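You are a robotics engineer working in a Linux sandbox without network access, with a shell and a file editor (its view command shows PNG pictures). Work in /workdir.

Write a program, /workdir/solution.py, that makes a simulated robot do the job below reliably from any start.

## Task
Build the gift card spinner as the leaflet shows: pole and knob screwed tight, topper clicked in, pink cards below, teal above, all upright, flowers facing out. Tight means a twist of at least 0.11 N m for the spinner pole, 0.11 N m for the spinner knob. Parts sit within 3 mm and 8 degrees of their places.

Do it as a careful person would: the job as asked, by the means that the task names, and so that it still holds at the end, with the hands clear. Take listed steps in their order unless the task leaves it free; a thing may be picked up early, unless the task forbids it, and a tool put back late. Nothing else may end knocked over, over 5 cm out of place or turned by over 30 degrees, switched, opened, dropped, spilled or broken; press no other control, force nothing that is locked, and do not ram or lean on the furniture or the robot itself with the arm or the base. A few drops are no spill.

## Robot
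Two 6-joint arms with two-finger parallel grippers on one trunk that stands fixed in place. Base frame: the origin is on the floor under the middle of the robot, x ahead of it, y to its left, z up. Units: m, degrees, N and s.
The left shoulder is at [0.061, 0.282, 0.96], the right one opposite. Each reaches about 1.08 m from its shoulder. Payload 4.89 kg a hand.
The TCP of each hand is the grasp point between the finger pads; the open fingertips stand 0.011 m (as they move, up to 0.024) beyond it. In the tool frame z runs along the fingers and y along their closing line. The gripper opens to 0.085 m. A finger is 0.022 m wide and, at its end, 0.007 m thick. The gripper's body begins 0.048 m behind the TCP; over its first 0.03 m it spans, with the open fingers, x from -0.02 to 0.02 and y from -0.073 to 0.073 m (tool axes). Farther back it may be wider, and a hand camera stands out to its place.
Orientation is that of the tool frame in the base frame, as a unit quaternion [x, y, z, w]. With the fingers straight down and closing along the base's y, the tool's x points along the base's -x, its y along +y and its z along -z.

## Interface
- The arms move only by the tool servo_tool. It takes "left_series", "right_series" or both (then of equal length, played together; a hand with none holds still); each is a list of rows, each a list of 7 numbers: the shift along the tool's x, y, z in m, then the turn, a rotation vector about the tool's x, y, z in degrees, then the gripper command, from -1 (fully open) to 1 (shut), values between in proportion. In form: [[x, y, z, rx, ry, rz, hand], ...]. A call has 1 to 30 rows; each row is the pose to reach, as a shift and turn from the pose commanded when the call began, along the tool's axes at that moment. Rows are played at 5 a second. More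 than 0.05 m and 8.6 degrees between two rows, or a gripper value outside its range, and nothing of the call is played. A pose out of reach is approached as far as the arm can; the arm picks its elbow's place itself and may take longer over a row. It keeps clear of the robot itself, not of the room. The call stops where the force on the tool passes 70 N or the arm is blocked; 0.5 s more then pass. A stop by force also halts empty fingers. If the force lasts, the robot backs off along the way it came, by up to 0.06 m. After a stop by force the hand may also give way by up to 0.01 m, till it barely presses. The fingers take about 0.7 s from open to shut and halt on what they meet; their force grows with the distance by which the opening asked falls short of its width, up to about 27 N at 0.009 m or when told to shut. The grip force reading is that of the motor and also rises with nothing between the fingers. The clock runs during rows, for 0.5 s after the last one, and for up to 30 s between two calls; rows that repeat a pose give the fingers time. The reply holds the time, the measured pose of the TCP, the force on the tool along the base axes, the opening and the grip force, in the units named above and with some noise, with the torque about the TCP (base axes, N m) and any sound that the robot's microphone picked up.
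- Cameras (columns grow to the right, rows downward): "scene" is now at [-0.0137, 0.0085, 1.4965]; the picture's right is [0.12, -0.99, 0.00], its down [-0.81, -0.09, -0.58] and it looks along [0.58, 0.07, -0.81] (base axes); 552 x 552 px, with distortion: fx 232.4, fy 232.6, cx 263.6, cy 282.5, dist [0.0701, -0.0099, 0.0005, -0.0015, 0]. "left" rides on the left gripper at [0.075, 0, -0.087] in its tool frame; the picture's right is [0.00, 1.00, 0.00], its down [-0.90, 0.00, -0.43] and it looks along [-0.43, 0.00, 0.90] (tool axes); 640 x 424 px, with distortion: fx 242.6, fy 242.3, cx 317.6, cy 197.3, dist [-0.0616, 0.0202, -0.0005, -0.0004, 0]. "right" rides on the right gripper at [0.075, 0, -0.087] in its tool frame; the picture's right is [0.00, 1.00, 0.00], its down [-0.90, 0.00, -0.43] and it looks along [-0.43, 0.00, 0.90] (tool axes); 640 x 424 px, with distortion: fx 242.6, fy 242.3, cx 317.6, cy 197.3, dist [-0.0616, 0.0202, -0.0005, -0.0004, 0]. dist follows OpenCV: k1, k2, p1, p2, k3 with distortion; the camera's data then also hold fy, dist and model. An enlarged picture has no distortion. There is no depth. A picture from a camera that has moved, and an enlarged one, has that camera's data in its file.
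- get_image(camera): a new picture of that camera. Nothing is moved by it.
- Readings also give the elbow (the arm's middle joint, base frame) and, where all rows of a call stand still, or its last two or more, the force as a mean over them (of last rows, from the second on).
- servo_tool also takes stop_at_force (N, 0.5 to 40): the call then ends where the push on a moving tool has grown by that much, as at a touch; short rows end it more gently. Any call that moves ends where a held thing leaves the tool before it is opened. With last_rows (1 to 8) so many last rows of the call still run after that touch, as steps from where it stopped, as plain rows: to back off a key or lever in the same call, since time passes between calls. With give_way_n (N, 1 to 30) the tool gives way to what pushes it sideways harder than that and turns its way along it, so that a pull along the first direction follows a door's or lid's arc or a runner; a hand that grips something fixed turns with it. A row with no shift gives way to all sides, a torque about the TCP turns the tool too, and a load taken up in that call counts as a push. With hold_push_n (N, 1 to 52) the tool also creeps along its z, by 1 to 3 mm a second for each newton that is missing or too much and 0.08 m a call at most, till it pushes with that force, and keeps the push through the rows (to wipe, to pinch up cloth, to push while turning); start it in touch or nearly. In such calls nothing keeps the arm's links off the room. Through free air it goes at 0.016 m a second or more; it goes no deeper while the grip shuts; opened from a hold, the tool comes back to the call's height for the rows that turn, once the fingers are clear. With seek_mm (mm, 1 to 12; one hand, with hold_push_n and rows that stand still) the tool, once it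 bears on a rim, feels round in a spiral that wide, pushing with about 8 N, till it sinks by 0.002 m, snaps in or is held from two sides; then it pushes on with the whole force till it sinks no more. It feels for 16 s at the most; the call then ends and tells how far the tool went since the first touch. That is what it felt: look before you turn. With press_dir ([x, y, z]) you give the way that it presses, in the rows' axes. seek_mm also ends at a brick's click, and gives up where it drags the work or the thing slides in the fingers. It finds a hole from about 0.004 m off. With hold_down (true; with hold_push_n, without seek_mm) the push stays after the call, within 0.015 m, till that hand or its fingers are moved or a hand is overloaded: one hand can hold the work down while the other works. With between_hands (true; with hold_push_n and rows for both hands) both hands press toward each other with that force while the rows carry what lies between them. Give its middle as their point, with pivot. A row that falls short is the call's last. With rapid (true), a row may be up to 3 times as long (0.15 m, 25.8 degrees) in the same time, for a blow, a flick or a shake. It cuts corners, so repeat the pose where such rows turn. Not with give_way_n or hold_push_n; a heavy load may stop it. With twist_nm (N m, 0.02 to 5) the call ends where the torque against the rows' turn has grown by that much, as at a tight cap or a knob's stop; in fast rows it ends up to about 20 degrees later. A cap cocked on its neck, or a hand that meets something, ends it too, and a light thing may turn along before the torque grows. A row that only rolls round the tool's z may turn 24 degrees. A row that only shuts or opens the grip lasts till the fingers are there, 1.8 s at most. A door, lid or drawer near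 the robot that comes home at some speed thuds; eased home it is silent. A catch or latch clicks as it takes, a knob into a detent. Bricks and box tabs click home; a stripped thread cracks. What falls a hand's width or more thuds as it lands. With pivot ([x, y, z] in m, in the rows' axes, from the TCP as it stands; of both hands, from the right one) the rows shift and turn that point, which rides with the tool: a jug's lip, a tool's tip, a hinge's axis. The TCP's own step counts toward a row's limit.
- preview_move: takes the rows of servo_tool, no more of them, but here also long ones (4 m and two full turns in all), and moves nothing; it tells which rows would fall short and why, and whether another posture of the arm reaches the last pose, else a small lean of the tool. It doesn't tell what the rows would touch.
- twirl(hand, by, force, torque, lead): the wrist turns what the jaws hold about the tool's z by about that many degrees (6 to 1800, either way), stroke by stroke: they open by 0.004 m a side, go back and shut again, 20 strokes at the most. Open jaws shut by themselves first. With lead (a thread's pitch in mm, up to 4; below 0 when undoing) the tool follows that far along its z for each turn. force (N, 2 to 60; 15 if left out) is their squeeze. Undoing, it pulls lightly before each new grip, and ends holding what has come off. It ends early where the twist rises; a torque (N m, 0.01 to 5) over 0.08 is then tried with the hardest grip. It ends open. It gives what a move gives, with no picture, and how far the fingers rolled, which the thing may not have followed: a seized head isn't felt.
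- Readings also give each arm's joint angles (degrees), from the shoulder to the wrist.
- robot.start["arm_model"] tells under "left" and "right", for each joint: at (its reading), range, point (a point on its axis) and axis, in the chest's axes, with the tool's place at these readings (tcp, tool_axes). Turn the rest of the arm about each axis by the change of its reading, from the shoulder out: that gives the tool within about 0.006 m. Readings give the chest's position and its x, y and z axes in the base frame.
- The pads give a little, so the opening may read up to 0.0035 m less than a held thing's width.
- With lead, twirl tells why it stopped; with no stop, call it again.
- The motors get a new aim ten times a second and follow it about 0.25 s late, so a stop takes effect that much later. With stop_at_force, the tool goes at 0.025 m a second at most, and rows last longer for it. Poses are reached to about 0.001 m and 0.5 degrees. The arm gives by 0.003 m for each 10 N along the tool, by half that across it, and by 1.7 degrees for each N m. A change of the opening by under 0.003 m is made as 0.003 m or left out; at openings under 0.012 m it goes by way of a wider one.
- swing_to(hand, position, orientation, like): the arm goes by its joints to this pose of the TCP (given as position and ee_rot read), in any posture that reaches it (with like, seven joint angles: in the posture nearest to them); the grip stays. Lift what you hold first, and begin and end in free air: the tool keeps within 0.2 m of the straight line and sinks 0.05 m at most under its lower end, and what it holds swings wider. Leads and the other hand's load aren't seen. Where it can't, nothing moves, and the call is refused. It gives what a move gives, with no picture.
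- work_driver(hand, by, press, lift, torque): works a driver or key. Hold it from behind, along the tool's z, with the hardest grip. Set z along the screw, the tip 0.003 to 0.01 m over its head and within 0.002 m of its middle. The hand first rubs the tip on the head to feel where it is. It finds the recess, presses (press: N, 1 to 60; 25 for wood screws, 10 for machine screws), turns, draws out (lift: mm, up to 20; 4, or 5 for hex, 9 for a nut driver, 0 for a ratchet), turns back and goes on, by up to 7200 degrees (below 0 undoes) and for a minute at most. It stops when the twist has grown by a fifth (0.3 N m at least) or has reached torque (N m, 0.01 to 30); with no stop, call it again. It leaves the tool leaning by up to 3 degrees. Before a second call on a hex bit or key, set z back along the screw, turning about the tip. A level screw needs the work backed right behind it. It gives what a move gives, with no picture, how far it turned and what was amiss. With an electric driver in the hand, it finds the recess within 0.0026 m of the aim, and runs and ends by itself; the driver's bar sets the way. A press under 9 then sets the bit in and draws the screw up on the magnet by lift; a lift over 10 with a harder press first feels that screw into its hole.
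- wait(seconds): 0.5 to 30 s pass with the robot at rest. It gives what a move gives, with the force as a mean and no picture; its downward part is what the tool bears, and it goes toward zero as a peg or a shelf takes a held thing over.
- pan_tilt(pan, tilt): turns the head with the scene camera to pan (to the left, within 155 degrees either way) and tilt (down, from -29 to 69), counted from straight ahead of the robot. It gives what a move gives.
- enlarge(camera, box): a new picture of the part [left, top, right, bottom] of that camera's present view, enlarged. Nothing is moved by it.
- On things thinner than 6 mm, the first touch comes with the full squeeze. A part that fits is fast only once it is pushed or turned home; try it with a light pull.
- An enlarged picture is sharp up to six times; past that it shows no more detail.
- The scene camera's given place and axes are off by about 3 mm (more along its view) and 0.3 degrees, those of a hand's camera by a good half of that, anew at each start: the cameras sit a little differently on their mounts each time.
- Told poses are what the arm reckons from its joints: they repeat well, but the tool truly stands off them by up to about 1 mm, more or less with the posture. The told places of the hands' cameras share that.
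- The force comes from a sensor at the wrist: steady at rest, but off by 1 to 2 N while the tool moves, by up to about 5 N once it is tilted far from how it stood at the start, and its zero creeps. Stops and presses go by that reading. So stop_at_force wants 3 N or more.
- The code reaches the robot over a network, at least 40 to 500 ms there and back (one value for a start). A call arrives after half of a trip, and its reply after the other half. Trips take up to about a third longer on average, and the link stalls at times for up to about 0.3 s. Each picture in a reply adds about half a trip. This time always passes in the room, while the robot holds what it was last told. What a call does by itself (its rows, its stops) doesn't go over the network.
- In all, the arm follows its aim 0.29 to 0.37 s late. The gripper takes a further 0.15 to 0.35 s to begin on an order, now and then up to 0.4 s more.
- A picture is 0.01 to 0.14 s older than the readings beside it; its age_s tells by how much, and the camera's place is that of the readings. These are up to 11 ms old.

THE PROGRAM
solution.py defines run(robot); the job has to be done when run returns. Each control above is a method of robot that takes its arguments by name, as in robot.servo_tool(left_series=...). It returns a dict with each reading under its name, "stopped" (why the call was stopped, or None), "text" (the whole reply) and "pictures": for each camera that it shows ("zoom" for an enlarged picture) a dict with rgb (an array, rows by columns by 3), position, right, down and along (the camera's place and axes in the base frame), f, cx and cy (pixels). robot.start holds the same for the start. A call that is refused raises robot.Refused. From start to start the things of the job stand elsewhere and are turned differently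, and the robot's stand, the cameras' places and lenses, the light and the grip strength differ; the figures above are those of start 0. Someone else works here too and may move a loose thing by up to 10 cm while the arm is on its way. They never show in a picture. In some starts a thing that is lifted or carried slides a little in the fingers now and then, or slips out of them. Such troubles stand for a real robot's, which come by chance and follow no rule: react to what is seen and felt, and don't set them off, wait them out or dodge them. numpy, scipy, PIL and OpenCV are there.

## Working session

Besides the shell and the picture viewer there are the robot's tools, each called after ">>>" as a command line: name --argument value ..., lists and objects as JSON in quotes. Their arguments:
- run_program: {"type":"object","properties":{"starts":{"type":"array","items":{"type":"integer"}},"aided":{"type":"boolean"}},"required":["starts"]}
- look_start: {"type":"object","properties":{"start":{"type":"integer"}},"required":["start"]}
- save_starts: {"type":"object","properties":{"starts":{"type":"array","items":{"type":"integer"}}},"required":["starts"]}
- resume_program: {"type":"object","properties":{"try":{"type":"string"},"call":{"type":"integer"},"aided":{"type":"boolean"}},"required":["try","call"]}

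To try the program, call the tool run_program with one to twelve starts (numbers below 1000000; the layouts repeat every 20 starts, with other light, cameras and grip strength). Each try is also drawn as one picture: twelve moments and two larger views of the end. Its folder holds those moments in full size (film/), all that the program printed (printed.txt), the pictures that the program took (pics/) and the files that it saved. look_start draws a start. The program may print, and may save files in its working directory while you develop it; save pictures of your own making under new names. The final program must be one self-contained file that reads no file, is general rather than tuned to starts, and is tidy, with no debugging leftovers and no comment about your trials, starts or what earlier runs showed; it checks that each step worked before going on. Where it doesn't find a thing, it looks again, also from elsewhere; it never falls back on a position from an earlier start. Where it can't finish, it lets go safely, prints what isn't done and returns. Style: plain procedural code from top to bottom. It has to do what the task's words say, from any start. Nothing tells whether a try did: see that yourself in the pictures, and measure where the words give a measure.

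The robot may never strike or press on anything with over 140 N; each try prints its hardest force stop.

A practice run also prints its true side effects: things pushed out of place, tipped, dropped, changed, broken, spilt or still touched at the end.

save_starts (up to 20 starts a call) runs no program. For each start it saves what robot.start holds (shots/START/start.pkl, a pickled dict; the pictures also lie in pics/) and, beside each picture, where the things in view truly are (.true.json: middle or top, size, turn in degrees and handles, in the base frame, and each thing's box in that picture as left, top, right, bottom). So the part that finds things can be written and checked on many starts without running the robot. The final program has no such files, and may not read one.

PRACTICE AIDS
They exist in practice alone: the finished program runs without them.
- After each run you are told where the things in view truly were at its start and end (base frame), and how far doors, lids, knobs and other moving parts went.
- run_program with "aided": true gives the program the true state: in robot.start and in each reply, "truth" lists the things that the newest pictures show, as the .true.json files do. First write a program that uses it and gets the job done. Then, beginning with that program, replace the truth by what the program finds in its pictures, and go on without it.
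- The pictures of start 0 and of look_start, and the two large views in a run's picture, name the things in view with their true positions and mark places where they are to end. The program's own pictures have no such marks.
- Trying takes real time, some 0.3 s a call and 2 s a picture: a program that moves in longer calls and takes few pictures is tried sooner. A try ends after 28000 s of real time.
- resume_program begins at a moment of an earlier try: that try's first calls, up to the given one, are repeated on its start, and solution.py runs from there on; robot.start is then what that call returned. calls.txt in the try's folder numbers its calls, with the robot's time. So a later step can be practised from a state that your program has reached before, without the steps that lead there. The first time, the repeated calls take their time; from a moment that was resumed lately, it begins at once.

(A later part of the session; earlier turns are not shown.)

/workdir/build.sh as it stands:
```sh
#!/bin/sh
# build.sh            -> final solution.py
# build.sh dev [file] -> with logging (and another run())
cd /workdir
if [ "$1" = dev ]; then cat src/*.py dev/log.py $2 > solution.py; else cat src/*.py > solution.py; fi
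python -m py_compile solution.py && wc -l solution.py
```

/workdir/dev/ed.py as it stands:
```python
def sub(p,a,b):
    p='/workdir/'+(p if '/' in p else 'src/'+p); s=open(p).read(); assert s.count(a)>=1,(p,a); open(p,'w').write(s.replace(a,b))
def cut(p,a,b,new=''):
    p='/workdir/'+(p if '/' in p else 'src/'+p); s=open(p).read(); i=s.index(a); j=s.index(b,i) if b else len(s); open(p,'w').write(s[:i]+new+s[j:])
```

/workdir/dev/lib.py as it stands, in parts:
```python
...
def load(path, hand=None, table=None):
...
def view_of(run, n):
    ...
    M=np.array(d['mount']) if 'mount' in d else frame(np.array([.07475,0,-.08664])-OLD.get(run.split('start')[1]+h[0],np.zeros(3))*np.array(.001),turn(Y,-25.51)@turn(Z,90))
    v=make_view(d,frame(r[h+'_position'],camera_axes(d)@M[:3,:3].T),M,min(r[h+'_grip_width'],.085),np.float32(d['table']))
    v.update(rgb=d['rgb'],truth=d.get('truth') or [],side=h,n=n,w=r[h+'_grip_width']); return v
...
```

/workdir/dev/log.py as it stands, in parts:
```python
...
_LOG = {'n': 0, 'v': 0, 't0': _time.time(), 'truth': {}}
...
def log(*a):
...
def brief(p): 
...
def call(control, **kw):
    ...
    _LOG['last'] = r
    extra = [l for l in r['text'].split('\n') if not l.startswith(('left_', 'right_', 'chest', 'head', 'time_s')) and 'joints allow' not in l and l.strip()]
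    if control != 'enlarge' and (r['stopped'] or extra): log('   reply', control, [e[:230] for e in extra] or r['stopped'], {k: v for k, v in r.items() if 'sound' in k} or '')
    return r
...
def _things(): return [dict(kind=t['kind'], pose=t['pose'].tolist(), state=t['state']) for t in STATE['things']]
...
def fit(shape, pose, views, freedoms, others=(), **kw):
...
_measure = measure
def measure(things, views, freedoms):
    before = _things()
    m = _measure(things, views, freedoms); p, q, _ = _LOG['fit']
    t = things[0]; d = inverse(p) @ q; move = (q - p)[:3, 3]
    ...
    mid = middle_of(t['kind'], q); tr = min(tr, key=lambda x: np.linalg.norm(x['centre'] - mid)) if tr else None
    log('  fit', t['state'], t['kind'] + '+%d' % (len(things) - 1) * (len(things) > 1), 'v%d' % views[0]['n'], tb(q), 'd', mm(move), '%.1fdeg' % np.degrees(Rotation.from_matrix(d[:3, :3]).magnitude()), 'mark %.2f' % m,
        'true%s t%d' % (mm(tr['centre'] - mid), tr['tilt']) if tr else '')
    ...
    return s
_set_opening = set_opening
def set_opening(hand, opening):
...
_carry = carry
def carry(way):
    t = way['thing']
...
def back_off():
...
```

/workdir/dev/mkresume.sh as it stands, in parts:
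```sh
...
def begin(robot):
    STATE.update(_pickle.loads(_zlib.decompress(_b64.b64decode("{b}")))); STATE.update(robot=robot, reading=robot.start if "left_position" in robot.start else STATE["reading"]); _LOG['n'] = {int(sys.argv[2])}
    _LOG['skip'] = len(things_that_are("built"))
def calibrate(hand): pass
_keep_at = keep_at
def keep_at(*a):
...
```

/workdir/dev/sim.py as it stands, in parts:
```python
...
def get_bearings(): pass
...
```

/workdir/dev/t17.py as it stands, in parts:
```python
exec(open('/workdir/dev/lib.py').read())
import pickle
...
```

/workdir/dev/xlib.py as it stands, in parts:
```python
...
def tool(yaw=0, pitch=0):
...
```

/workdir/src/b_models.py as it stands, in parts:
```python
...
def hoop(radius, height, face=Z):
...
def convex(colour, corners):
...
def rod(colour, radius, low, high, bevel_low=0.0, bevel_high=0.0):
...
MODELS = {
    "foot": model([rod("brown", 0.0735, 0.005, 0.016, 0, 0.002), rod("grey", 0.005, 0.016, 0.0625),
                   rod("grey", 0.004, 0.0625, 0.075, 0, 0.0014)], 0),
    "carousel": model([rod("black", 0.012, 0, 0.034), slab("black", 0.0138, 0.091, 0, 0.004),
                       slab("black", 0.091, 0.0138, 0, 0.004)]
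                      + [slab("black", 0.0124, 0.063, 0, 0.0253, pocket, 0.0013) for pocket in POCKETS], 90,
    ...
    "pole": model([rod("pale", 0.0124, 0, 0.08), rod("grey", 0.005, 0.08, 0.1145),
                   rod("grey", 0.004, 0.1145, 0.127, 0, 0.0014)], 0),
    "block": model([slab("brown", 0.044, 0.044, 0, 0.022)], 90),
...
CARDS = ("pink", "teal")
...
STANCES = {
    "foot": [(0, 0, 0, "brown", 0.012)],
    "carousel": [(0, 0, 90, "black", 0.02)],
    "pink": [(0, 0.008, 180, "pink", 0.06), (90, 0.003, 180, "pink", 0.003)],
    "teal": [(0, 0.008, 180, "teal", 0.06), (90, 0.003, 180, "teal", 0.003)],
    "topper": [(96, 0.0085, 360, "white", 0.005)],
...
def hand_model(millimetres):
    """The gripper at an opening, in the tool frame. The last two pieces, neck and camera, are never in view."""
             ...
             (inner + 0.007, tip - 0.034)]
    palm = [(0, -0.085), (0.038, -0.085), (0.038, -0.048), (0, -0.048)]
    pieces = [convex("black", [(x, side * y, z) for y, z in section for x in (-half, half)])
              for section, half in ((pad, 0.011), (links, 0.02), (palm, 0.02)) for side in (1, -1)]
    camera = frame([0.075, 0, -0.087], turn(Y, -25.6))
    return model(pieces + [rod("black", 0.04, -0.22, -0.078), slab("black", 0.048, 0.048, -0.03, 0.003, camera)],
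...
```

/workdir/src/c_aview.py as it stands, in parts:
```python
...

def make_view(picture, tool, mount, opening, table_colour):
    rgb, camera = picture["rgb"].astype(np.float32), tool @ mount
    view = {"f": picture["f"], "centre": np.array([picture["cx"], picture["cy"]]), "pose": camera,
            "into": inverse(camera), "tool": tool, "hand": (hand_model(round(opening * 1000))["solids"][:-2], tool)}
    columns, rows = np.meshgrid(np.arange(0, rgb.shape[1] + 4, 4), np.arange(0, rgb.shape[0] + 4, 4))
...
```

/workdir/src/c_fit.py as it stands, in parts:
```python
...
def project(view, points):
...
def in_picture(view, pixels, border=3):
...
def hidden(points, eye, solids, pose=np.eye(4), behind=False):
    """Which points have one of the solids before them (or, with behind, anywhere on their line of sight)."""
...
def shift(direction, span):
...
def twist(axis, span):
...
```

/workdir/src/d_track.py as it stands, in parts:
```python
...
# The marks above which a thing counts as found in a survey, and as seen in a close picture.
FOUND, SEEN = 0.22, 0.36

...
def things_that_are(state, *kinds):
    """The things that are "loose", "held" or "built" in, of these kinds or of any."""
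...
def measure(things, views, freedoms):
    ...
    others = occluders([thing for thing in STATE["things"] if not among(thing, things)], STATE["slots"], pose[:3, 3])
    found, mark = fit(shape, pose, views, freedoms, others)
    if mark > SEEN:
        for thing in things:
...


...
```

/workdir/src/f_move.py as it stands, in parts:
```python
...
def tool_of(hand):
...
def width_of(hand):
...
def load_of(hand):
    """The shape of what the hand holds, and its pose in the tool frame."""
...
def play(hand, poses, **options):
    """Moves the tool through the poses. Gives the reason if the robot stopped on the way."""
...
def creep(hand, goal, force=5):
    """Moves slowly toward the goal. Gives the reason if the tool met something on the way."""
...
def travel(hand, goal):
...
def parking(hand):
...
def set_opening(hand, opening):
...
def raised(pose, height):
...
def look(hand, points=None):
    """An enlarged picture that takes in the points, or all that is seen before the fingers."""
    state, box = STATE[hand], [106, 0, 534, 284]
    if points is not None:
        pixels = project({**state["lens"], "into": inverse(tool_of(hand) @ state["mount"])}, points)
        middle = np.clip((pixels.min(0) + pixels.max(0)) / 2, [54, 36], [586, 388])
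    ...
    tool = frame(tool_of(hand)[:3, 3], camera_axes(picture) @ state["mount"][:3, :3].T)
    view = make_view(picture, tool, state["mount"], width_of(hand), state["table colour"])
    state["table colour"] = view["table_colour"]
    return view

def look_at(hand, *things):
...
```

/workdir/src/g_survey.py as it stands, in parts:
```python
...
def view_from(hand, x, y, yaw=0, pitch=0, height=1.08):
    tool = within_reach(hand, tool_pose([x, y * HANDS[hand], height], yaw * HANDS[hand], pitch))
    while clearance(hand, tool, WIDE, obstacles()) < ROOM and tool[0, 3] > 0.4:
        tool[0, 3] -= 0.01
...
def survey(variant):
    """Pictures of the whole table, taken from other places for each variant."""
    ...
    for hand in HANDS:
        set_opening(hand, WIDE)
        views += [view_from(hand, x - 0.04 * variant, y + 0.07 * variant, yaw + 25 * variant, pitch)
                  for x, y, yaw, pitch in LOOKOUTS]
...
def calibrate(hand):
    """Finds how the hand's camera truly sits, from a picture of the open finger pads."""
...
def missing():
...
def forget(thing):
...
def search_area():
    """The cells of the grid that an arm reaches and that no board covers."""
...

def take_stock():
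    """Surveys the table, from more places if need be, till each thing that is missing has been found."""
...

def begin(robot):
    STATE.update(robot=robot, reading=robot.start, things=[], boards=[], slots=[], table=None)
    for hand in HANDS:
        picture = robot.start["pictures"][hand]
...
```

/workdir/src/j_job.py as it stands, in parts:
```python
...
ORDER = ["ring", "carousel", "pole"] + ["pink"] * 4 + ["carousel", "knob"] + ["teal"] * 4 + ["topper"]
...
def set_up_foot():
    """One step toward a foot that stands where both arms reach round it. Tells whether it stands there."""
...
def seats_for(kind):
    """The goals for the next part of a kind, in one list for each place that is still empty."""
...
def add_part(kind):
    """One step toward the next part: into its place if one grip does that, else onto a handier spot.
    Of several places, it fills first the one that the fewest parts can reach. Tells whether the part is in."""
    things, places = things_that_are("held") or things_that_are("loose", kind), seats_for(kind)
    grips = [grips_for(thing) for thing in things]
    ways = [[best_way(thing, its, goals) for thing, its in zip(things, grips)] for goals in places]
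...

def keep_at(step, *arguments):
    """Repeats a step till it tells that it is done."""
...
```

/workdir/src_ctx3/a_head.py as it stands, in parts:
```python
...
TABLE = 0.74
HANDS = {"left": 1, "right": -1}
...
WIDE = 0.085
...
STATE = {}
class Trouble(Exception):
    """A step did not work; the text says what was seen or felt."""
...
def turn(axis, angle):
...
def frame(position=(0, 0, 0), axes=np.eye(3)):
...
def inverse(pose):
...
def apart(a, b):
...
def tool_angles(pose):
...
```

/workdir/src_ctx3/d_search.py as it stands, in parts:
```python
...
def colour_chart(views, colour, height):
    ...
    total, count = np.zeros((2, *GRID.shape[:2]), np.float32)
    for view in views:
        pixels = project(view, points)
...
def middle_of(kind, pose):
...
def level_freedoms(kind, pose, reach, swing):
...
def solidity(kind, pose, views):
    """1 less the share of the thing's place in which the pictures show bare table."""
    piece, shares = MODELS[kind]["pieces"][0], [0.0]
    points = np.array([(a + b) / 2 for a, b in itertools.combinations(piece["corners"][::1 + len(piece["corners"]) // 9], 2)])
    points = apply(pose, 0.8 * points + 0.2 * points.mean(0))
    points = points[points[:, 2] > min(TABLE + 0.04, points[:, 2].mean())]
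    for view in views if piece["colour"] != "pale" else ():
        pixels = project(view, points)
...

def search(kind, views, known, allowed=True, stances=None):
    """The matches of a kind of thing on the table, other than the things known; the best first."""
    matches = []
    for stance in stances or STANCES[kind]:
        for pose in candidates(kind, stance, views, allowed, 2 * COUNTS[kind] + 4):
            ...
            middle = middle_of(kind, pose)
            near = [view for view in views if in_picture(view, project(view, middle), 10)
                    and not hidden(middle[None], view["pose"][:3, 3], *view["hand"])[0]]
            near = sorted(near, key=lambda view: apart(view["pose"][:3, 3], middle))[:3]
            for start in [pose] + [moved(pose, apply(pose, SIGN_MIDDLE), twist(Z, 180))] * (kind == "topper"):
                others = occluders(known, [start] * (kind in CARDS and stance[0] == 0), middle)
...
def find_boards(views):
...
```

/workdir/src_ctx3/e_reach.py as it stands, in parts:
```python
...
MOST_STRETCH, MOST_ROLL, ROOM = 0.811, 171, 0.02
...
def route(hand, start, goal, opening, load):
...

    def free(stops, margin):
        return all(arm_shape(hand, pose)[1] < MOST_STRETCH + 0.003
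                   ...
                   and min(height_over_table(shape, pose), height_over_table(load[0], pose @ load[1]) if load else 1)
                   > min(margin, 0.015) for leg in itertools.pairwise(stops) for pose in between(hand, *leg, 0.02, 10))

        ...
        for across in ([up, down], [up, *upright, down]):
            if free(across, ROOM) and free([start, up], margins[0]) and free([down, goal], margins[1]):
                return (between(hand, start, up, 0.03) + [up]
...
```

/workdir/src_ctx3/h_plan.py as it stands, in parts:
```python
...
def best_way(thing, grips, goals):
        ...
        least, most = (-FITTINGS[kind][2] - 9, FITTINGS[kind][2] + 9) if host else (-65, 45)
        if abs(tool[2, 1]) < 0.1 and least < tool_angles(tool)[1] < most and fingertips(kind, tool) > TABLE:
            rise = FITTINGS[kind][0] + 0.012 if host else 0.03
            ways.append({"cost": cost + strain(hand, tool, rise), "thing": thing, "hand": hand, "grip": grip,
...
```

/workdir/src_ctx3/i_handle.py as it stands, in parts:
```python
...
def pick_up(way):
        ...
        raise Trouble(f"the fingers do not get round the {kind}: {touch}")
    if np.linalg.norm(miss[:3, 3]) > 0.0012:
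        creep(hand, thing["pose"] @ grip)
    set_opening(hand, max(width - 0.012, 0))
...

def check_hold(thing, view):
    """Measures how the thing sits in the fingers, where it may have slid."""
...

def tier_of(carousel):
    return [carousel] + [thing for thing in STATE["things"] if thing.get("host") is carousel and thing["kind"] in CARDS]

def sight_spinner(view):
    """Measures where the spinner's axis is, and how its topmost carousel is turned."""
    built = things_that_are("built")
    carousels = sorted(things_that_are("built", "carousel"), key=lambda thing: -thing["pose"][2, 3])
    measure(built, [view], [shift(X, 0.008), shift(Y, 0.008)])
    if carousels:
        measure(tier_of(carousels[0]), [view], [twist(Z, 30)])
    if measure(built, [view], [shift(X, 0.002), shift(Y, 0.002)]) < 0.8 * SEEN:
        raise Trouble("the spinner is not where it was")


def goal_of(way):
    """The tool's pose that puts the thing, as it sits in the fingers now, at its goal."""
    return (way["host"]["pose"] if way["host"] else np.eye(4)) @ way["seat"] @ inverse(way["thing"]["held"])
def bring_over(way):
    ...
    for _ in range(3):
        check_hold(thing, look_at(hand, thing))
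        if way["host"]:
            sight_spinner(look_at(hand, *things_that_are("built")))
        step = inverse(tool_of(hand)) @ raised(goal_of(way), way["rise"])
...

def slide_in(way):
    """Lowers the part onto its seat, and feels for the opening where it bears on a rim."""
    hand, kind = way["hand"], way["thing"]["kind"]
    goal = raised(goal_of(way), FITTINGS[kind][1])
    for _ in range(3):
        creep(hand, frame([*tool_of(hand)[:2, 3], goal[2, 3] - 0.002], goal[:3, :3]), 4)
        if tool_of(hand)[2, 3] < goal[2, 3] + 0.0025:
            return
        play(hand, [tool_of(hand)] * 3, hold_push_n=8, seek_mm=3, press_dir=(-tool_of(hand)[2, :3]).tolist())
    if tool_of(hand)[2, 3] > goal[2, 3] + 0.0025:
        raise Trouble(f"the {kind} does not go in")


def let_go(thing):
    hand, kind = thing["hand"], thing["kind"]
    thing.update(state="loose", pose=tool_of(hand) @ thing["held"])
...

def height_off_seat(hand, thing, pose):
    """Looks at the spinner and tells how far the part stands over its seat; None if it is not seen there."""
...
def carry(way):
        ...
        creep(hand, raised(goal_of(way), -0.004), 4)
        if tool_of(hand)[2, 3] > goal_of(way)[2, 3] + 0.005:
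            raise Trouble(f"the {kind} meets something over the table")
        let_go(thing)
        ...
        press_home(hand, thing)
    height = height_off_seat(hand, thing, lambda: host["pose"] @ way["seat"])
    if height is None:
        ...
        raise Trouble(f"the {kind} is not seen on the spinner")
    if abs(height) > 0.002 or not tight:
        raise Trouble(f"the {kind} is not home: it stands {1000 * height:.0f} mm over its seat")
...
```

```bash
cd /workdir && python - <<'E'
exec(open('/workdir/dev/ed.py').read())
# hand model: tapered palm
cut('b_models.py','    palm = [(0, -0.085)','    camera = frame','''    palm = [(x * half, y * 0.038, z) for half, z in ((0.02, -0.085), (0.02, -0.06), (0.004, -0.048))
            for x in (-1, 1) for y in (-1, 1)]
    pieces = [convex("black", [(x, side * y, z) for y, z in section for x in (-half, half)])
              for section, half in ((pad, 0.011), (links, 0.02)) for side in (1, -1)] + [convex("black", palm)]
''')
sub('b_models.py','''rod("grey", 0.004, 0.1145, 0.127, 0, 0.0014)], 0),''','''rod("grey", 0.004, 0.1145, 0.127, 0, 0.0014)], 0, [hoop(0.0027, 0.127)]),''')
sub('b_models.py','''rod("grey", 0.004, 0.0625, 0.075, 0, 0.0014)], 0),''','''rod("grey", 0.004, 0.0625, 0.075, 0, 0.0014)], 0, [hoop(0.0027, 0.075)]),''')
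# views: the load hides part of a survey picture
sub('c_aview.py','def make_view(picture, tool, mount, opening, table_colour):','def make_view(picture, tool, mount, hand_solids, table_colour):')
sub('c_aview.py','''"hand": (hand_model(round(opening * 1000))["solids"][:-2], tool)}''','''"hand": (hand_solids, tool)}''')
sub('f_move.py','''    view = make_view(picture, tool, state["mount"], width_of(hand), state["table colour"])
''','''    view = make_view(picture, tool, state["mount"], solids, state["table colour"])
''')
sub('f_move.py','''    state, box = STATE[hand], [106, 0, 534, 284]
    if points is not None:
''','''    state, box, load = STATE[hand], [106, 0, 534, 284], load_of(hand)
    solids = hand_model(round(width_of(hand) * 1000))["solids"][:-2]
    if points is None:
        solids = solids + ([planes @ inverse(load[1]) for planes in load[0]["solids"]] if load else [])
    else:
''')
sub('dev/lib.py',"M,min(r[h+'_grip_width'],.085),","M,hand_model(round(1000*min(r[h+'_grip_width'],.085)))['solids'][:-2],")
# search
sub('d_search.py','''            near = [view for view in views if in_picture(view, project(view, middle), 10)
                    and not hidden(middle[None], view["pose"][:3, 3], *view["hand"])[0]]
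            near = sorted(near, key=lambda view: apart(view["pose"][:3, 3], middle))[:3]
''','''            near = nearest_views(views, middle)
''')
sub('d_search.py','''def search(kind, views, known, allowed=True, stances=None):''','''def nearest_views(views, place):
    showing = [view for view in views if in_picture(view, project(view, place), 10)
               and not hidden(place[None], view["pose"][:3, 3], *view["hand"])[0]]
    return sorted(showing, key=lambda view: apart(view["pose"][:3, 3], place))[:3]


def search(kind, views, known, allowed):''')
sub('d_search.py','for stance in stances or STANCES[kind]:','for stance in STANCES[kind]:')
sub('d_search.py','''    piece, shares = MODELS[kind]["pieces"][0], [0.0]
    points = np.array([(a + b) / 2 for a, b in itertools.combinations(piece["corners"][::1 + len(piece["corners"]) // 9], 2)])
''','''    corners, shares = MODELS[kind]["pieces"][0]["corners"], [0.0]
    points = np.array([(a + b) / 2 for a, b in itertools.combinations(corners, 2)])
''')
sub('d_search.py','''for view in views if piece["colour"] != "pale" else ():''','for view in views:')
sub('d_search.py',"1 less the share of the thing's place","1 less the share of a card's place")
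# tracking
sub('d_track.py','FOUND, SEEN = 0.22, 0.36','FOUND, SEEN = 0.22, 0.3')
sub('d_track.py','''def measure(things, views, freedoms):
    """Fits the things, as one body, to the pictures and moves them so if they are there. Gives the mark."""''','''def measure(things, views, freedoms, least=SEEN):
    """Fits the things, as one body, to the pictures, and moves them so if the mark is over the least. Gives the mark."""''')
sub('d_track.py','''    found, mark = fit(shape, pose, views, freedoms, others)
    if mark > SEEN:''','''    found, mark = fit(shape, pose, views, freedoms, others, rounds=4)
    if mark > least:''')
# survey
sub('g_survey.py','''        set_opening(hand, WIDE)
        views += [''','''        if not load_of(hand):
            set_opening(hand, WIDE)
        views += [''')
sub('g_survey.py','while clearance(hand, tool, WIDE, obstacles()) < ROOM','while clearance(hand, tool, WIDE, obstacles(), load_of(hand)) < ROOM')
cut('g_survey.py','def take_stock','def begin','''def find_spinner(views):
    """Shifts all that is built to where the foot is seen now. A bare foot counts as loose again."""
    built = things_that_are("built")
    feet = search("foot", views, [], search_area())
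    if not feet or feet[0]["mark"] < FOUND:
        return False
    way = frame(feet[0]["pose"][:3, 3] - built[0]["pose"][:3, 3])
    for thing in built:
        thing.update(pose=way @ thing["pose"], state="built" if len(built) > 1 else "loose")
    return True


def take_stock():
    """Surveys the table, from more places if need be, till each thing that is missing or in doubt has been found."""
    views = []
    for variant in (0, 1, -1):
        if not STATE["in doubt"] and set(missing()) <= {"block"}:
            break
        views += survey(variant)
        STATE["boards"] = find_boards(views)
        STATE["things"] = [thing for thing in STATE["things"] if thing["state"] != "loose" or not thing.get("new")]
        if things_that_are("built") and not find_spinner(views):
            continue
        for thing in things_that_are("loose"):
            near = nearest_views(views, middle_of(thing["kind"], thing["pose"]))
            if measure([thing], near, level_freedoms(thing["kind"], thing["pose"], 0.003, 3), 1) < FOUND:
                forget(thing)
        for kind, count in missing().items():
            matches = search(kind, views, STATE["things"], search_area())[:count]
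            STATE["things"] += [{**match, "new": True} for match in matches if match["mark"] > FOUND]
        STATE["in doubt"] = False
    for thing in STATE["things"]:
        if thing.pop("new", False) and thing["kind"] in CARDS and thing["pose"][2, 2] > 0.9:
            thing["pose"] = thing["pose"] @ frame(axes=turn(Z, 180 * (thing["pose"][0, 0] > 0)))
            STATE["slots"].append(thing["pose"])
    if STATE["in doubt"] or set(missing()) - {"block"}:
        raise Trouble("not to be found: " + (", ".join(missing()) or "the spinner"))
    if STATE["table"] is None:
        STATE["table"] = ConvexHull(footprints(obstacles()[len(STATE["boards"]):])).equations


''')
sub('g_survey.py','boards=[], slots=[], table=None)','boards=[], slots=[], table=None)\n    STATE["in doubt"] = True')
sub('d_track.py','''def measure(things''','''def spinner_parts():
    """What is built, from the foot up."""
    return sorted(things_that_are("built"), key=lambda thing: thing["pose"][2, 3])


def measure(things''')
sub('g_survey.py','''    built = things_that_are("built")
    feet''','''    built = spinner_parts()
    feet''')
# routes
sub('e_reach.py','''> min(margin, 0.015) for leg''','''> 2 * margin for leg''')
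# plan: a thing that has slid may be set down from a little higher
sub('h_plan.py','''        if abs(tool[2, 1]) < 0.1 and least < tool_angles(tool)[1] < most and fingertips(kind, tool) > TABLE:
''','''        lowest = TABLE - 0.02 * (thing["state"] == "held")
        if abs(tool[2, 1]) < 0.1 and least < tool_angles(tool)[1] < most and fingertips(kind, tool) > lowest:
''')
# handling
sub('i_handle.py','> 0.0012:\n        creep','> 0.0007:\n        creep')
cut('i_handle.py','def check_hold','def tier_of','''def check_hold(thing):
    """Measures how the thing sits in the fingers. It counts as having slid only if that explains the picture better."""
    view = look_at(thing["hand"], thing)
    thing["pose"] = view["tool"] @ thing["held"]
    across, closing, along = view["tool"][:3, :3].T
    still = measure([thing], [view], [shift(across, 0.0005), shift(closing, 0.0007), twist(across, 0.7)])
    slid = measure([thing], [view], [shift(across, 0.008), shift(along, 0.008), twist(closing, 12)], 1.1 * still)
    if max(still, slid) < SEEN:
        raise Trouble(f"the {thing['kind']} is not seen in the fingers")
    thing["held"] = inverse(view["tool"]) @ thing["pose"]


''')
cut('i_handle.py','def sight_spinner','def goal_of','''def sight_spinner(view):
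    """Measures where the spinner's axis is, and how its topmost carousel is turned."""
    built = spinner_parts()
    carousels = [thing for thing in built if thing["kind"] == "carousel"]
    measure(built, [view], [shift(X, 0.008), shift(Y, 0.008)])
    if carousels:
        measure(tier_of(carousels[-1]), [view], [twist(Z, 30)])
    if measure(built, [view], [shift(X, 0.002), shift(Y, 0.002)]) < SEEN:
        STATE["in doubt"] = True
        raise Trouble("the spinner is not where it was")


''')
sub('i_handle.py','check_hold(thing, look_at(hand, thing))','check_hold(thing)')
cut('i_handle.py','def slide_in','def let_go','''def slide_in(way):
    """Lowers the part onto its seat, and feels for the opening where it bears on a rim."""
    hand, kind = way["hand"], way["thing"]["kind"]
    goal = raised(goal_of(way), FITTINGS[kind][1])
    for _ in range(5):
        creep(hand, frame([*tool_of(hand)[:2, 3], goal[2, 3] - 0.003], goal[:3, :3]), 4)
        if tool_of(hand)[2, 3] < goal[2, 3] + 0.003:
            return
        play(hand, [tool_of(hand)] * 3, hold_push_n=8, seek_mm=3, press_dir=(-tool_of(hand)[2, :3]).tolist())
        if apart(tool_of(hand)[:3, 3], goal[:3, 3]) > 0.006:
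            break
    raise Trouble(f"the {kind} does not go in")


''')
cut('i_handle.py','def height_off_seat','def carry','''def height_off_seat(way):
    """Looks at the spinner and tells how far the part stands over its seat; None if it is not seen there."""
    thing, hand = way["thing"], way["hand"]
    sight_spinner(look_at(hand, thing, *spinner_parts()))
    thing["pose"] = seat = way["host"]["pose"] @ way["seat"]
    view = look_at(hand, thing)
    if thing["kind"] in CARDS:
        measure([thing], [view], [shift(seat[:3, 0], 0.002), shift(seat[:3, 1], 0.002), twist(seat[:3, 1], 5)])
    seated = measure([thing], [view], [shift(Z, 0.001)])
    proud = measure([thing], [view], [shift(Z, 0.015)], 1.1 * seated)
    return thing["pose"][2, 3] - seat[2, 3] if max(seated, proud) > SEEN else None


''')
sub('i_handle.py','height_off_seat(hand, thing, lambda: host["pose"] @ way["seat"])','height_off_seat(way)')
sub('i_handle.py','if abs(height) > 0.002 or not tight:','if height > 0.0025 or not tight:')
sub('i_handle.py','''            raise Trouble(f"the {kind} meets something over the table")''','''            STATE["in doubt"] = True
            raise Trouble(f"the {kind} meets something over the table")''')
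sub('i_handle.py','''        if tool_of(hand)[2, 3] > goal_of(way)[2, 3] + 0.005:''','''        if tool_of(hand)[2, 3] > goal_of(way)[2, 3] + 0.005 and fingertips(kind, tool_of(hand)) > TABLE + 0.003:''')
sub('i_handle.py','look_at(hand, *things_that_are("built"))','look_at(hand, *spinner_parts())')
# job
sub('j_job.py','''    things, places = things_that_are("held") or things_that_are("loose", kind), seats_for(kind)
''','''    loose, axis, places = things_that_are("loose", kind), spinner_parts()[0]["pose"][:3, 3], seats_for(kind)
    things = things_that_are("held") or [thing for thing in loose if apart(thing["pose"][:3, 3], axis) < 0.07] or loose
''')
cut('j_job.py','def keep_at',None,'''def build():
    """Takes one step after another, and gives up after ten in a row that add nothing to the spinner."""
    idle = 0
    while len(spinner_parts()) <= len(ORDER):
        try:
            take_stock()
            added = add_part(ORDER[len(spinner_parts()) - 1]) if spinner_parts() else set_up_foot()
        except Trouble as trouble:
            print("Setback:", trouble)
            back_off()
            added = False
        idle = 0 if added else idle + 1
        if idle == 10:
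            raise Trouble("no headway is made")


def run(robot):
    begin(robot)
    try:
        for hand in HANDS:
            calibrate(hand)
        build()
        print("The spinner is built.")
    except (Trouble, robot.Refused) as trouble:
        print("Not done:", ", ".join(ORDER[max(len(spinner_parts()) - 1, 0):]), "-", trouble)
    for hand in HANDS:
        travel(hand, parking(hand))
''')
# dev
sub('dev/log.py','''def measure(things, views, freedoms):
    before = _things()
    m = _measure(things, views, freedoms); p, q, _ = _LOG['fit']''','''def measure(things, views, freedoms, least=SEEN):
    before = _things()
    m = _measure(things, views, freedoms, least); p, q, _ = _LOG['fit']
    if not views: return m''')
sub('dev/log.py',"'mark %.2f' % m,","'mark %.2f' % m + '!' * (m <= least),")
sub('dev/log.py',"_set_opening = set_opening","""_follow = follow
def follow(hand, poses):
    try: _follow(hand, poses)
    except Trouble:
        log('  FOLLOW', len(poses), brief(poses[0]), brief(poses[-1]), 'at', brief(tool_of(hand)), _LOG['last']['text'].replace('\\n', ' | ')); raise
_set_opening = set_opening""")
sub('dev/log.py',"and 'joints allow' not in l and l.strip()]","and 'joints allow' not in l and l.strip()]\n    extra = [e.replace('the force on the tool changed by as much as was asked', 'TOUCH').split('; the commanded pose')[0] for e in extra]")
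cut('dev/mkresume.sh',"    _LOG['skip']","''')","def calibrate(hand): pass\n")
E
./build.sh dev; cat dev/sim.py | head -60
```

```text
1480 solution.py
# kinematic dry run of the planner: sim.py starts...
__name__='x'
exec(open('/workdir/dev/layouts.py').read())
import pickle, traceback, os
class Refused(Exception): pass
class Fake:
    Refused=Refused
    def __init__(s,n):
        s.start=pickle.load(open(f'/workdir/shots/{n}/start.pkl','rb')); s.r={k:v for k,v in s.start.items() if k!='pictures'}; s.t=0; s.minclear=1
    def pose(s,h): return frame(s.r[h+'_position'],Rotation.from_quat(s.r[h+'_ee_rot']).as_matrix())
    def servo_tool(s,**k):
        h='left' if 'left_series' in k else 'right'; rows=np.array(k[h+'_series']); p0=s.pose(h); last=np.eye(4)
        assert len(rows)<=30
        for r in rows:
            q=frame(r[:3],Rotation.from_rotvec(r[3:6],degrees=True).as_matrix()); d=inverse(last)@q; last=q
            if np.linalg.norm(d[:3,3])>.05 or np.degrees(Rotation.from_matrix(d[:3,:3]).magnitude())>8.6: raise Refused('row too long')
            _,st,roll=arm_shape(h,p0@q)
            if st>.8145 or abs(roll)>173: print('   REACH',h,round(st,3),round(roll))
        p=p0@last; s.t+=len(rows)*.2+.8
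        s.r=dict(s.r); s.r[h+'_position']=p[:3,3]; s.r[h+'_ee_rot']=Rotation.from_matrix(p[:3,:3]).as_quat(); w=(1-rows[-1,6])/2*.085
        for t in STATE['things']:
            if t['state']=='held' and t['hand']==h or np.linalg.norm(apply(t['pose'],GRIPS.get(t['kind'],(9,))[0]*Z)-p[:3,3])<.025: w=max(w,GRIPS[t['kind']][1])
        s.r[h+'_grip_width']=w; s.r['stopped']=None
        return s.r
    def twirl(s,**k): s.t+=120; return {**s.r,'stopped':'torque'}
def get_bearings(): pass
def look_at(h,*t):
    for thing in things_that_are("held"): thing["pose"] = tool_of(thing["hand"]) @ thing["held"]
def measure(*a): return 1
def put_right_way_round(*a): return False
def take_stock():
    if STATE['things']: return
    cards=[]
    for t in layout(N):
        k=NAMES.get(t['name'])
        if k=='card': cards.append(tpose(t))
        elif k and k!='holder': STATE['things'].append(dict(kind=k,pose=tpose(t),state='loose'))
    rng=np.random.default_rng(N)
    for side in(1,-1):
        c=[p for p in cards if p[1,3]*side>0]
        for p,k in zip(c,rng.permutation(['pink','pink','teal','teal'])): STATE['things'].append(dict(kind=str(k),pose=p,state='loose')); STATE['slots'].append(p)
    x=max(.98,max(t['pose'][0,3] for t in STATE['things'] if abs(t['pose'][1,3])<.25)+.08)
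    STATE['boards']=[(model([convex('white',[(a+l,y,z) for a in(x,x+.2) for y in(-.18,.18) for l,z in((0,TABLE),(.05,TABLE+.28))])],probe_step=.02),np.eye(4))]
    STATE["table"] = ConvexHull(footprints(obstacles()[1:])).equations
    if len(STATE['things'])!=15: print('things',len(STATE['things']))
_carry=carry
def carry(way):
    t=way['thing']; a=tool_angles(t['pose']@way['grip']); b=tool_angles(way['tool'])
    if VERB or not way['host'] or way['cost']>9 or t['kind']=='topper': print(f"   {t['kind']} {way['hand']} {t['pose'][:2,3].round(2)} p{a[1]:.0f} -> {'spinner' if way['host'] else way['seat'][:2,3].round(2)} p{b[1]:.0f} cost {way['cost']:.1f}")
    return _carry(way)
VERB=os.environ.get('V')
for N in map(int,sys.argv[1:]):
    print('start',N); t0=time.time(); R=Fake(N)
    try: run(R)
    except Exception: traceback.print_exc()
    print('   sim %.0f cpu %.0f'%(R.t,time.time()-t0),flush=True)
```

```bash
cd /workdir && python - <<'E'
exec(open('/workdir/dev/ed.py').read())
sub('e_reach.py','def free(stops, margin):','def free(stops, margin, floor=0.04):')
sub('e_reach.py','> 2 * margin for leg','> floor for leg')
sub('e_reach.py','free([start, up], margins[0]) and free([down, goal], margins[1])','free([start, up], margins[0], -1) and free([down, goal], margins[1], -1)')
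sub('dev/sim.py','def get_bearings(): pass\ndef look_at(h,*t):','def calibrate(h): pass\ndef look_at(h,*t):')
sub('dev/sim.py','''@ thing["held"]
def measure''','''@ thing["held"]
    return {'tool':tool_of(h)}
def measure''')
E
./build.sh dev; time python dev/sim.py 0 7 2>&1 | tail -30
```

```text
1480 solution.py
start 0
   foot left [0.88 0.08] p10 -> [0.69 0.03] p10 cost 1.9
   knob left [0.72 0.14] p-50 -> [0.74 0.2 ] p40 cost 8.3
   topper right [ 0.95 -0.08] p20 -> [ 0.72 -0.13] p20 cost 14.3
   topper right [ 0.72 -0.13] p-40 -> spinner p56 cost 10.5
The spinner is built.
   sim 824 cpu 11
start 7
   ring left [0.96 0.17] p10 -> [0.7 0.2] p10 cost 7.4
   knob left [0.56 0.02] p-50 -> [0.59 0.11] p40 cost 8.2
   topper right [ 0.78 -0.36] p-30 -> spinner p66 cost 11.1
The spinner is built.
   sim 822 cpu 10
real	0m21.322s
user	0m21.698s
sys	0m0.076s
```

```bash
cd /workdir && cat build.sh && wc -l src/*.py solution.py
```

```text
#!/bin/sh
# build.sh            -> final solution.py
# build.sh dev [file] -> with logging (and another run())
cd /workdir
if [ "$1" = dev ]; then cat src/*.py dev/log.py $2 > solution.py; else cat src/*.py > solution.py; fi
python -m py_compile solution.py && wc -l solution.py
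    71 src/a_head.py
   162 src/b_models.py
    28 src/c_aview.py
   137 src/c_fit.py
   154 src/d_search.py
    73 src/d_track.py
   102 src/e_reach.py
   109 src/f_move.py
   109 src/g_survey.py
   167 src/h_plan.py
   180 src/i_handle.py
    86 src/j_job.py
  1480 solution.py
  2858 total
```

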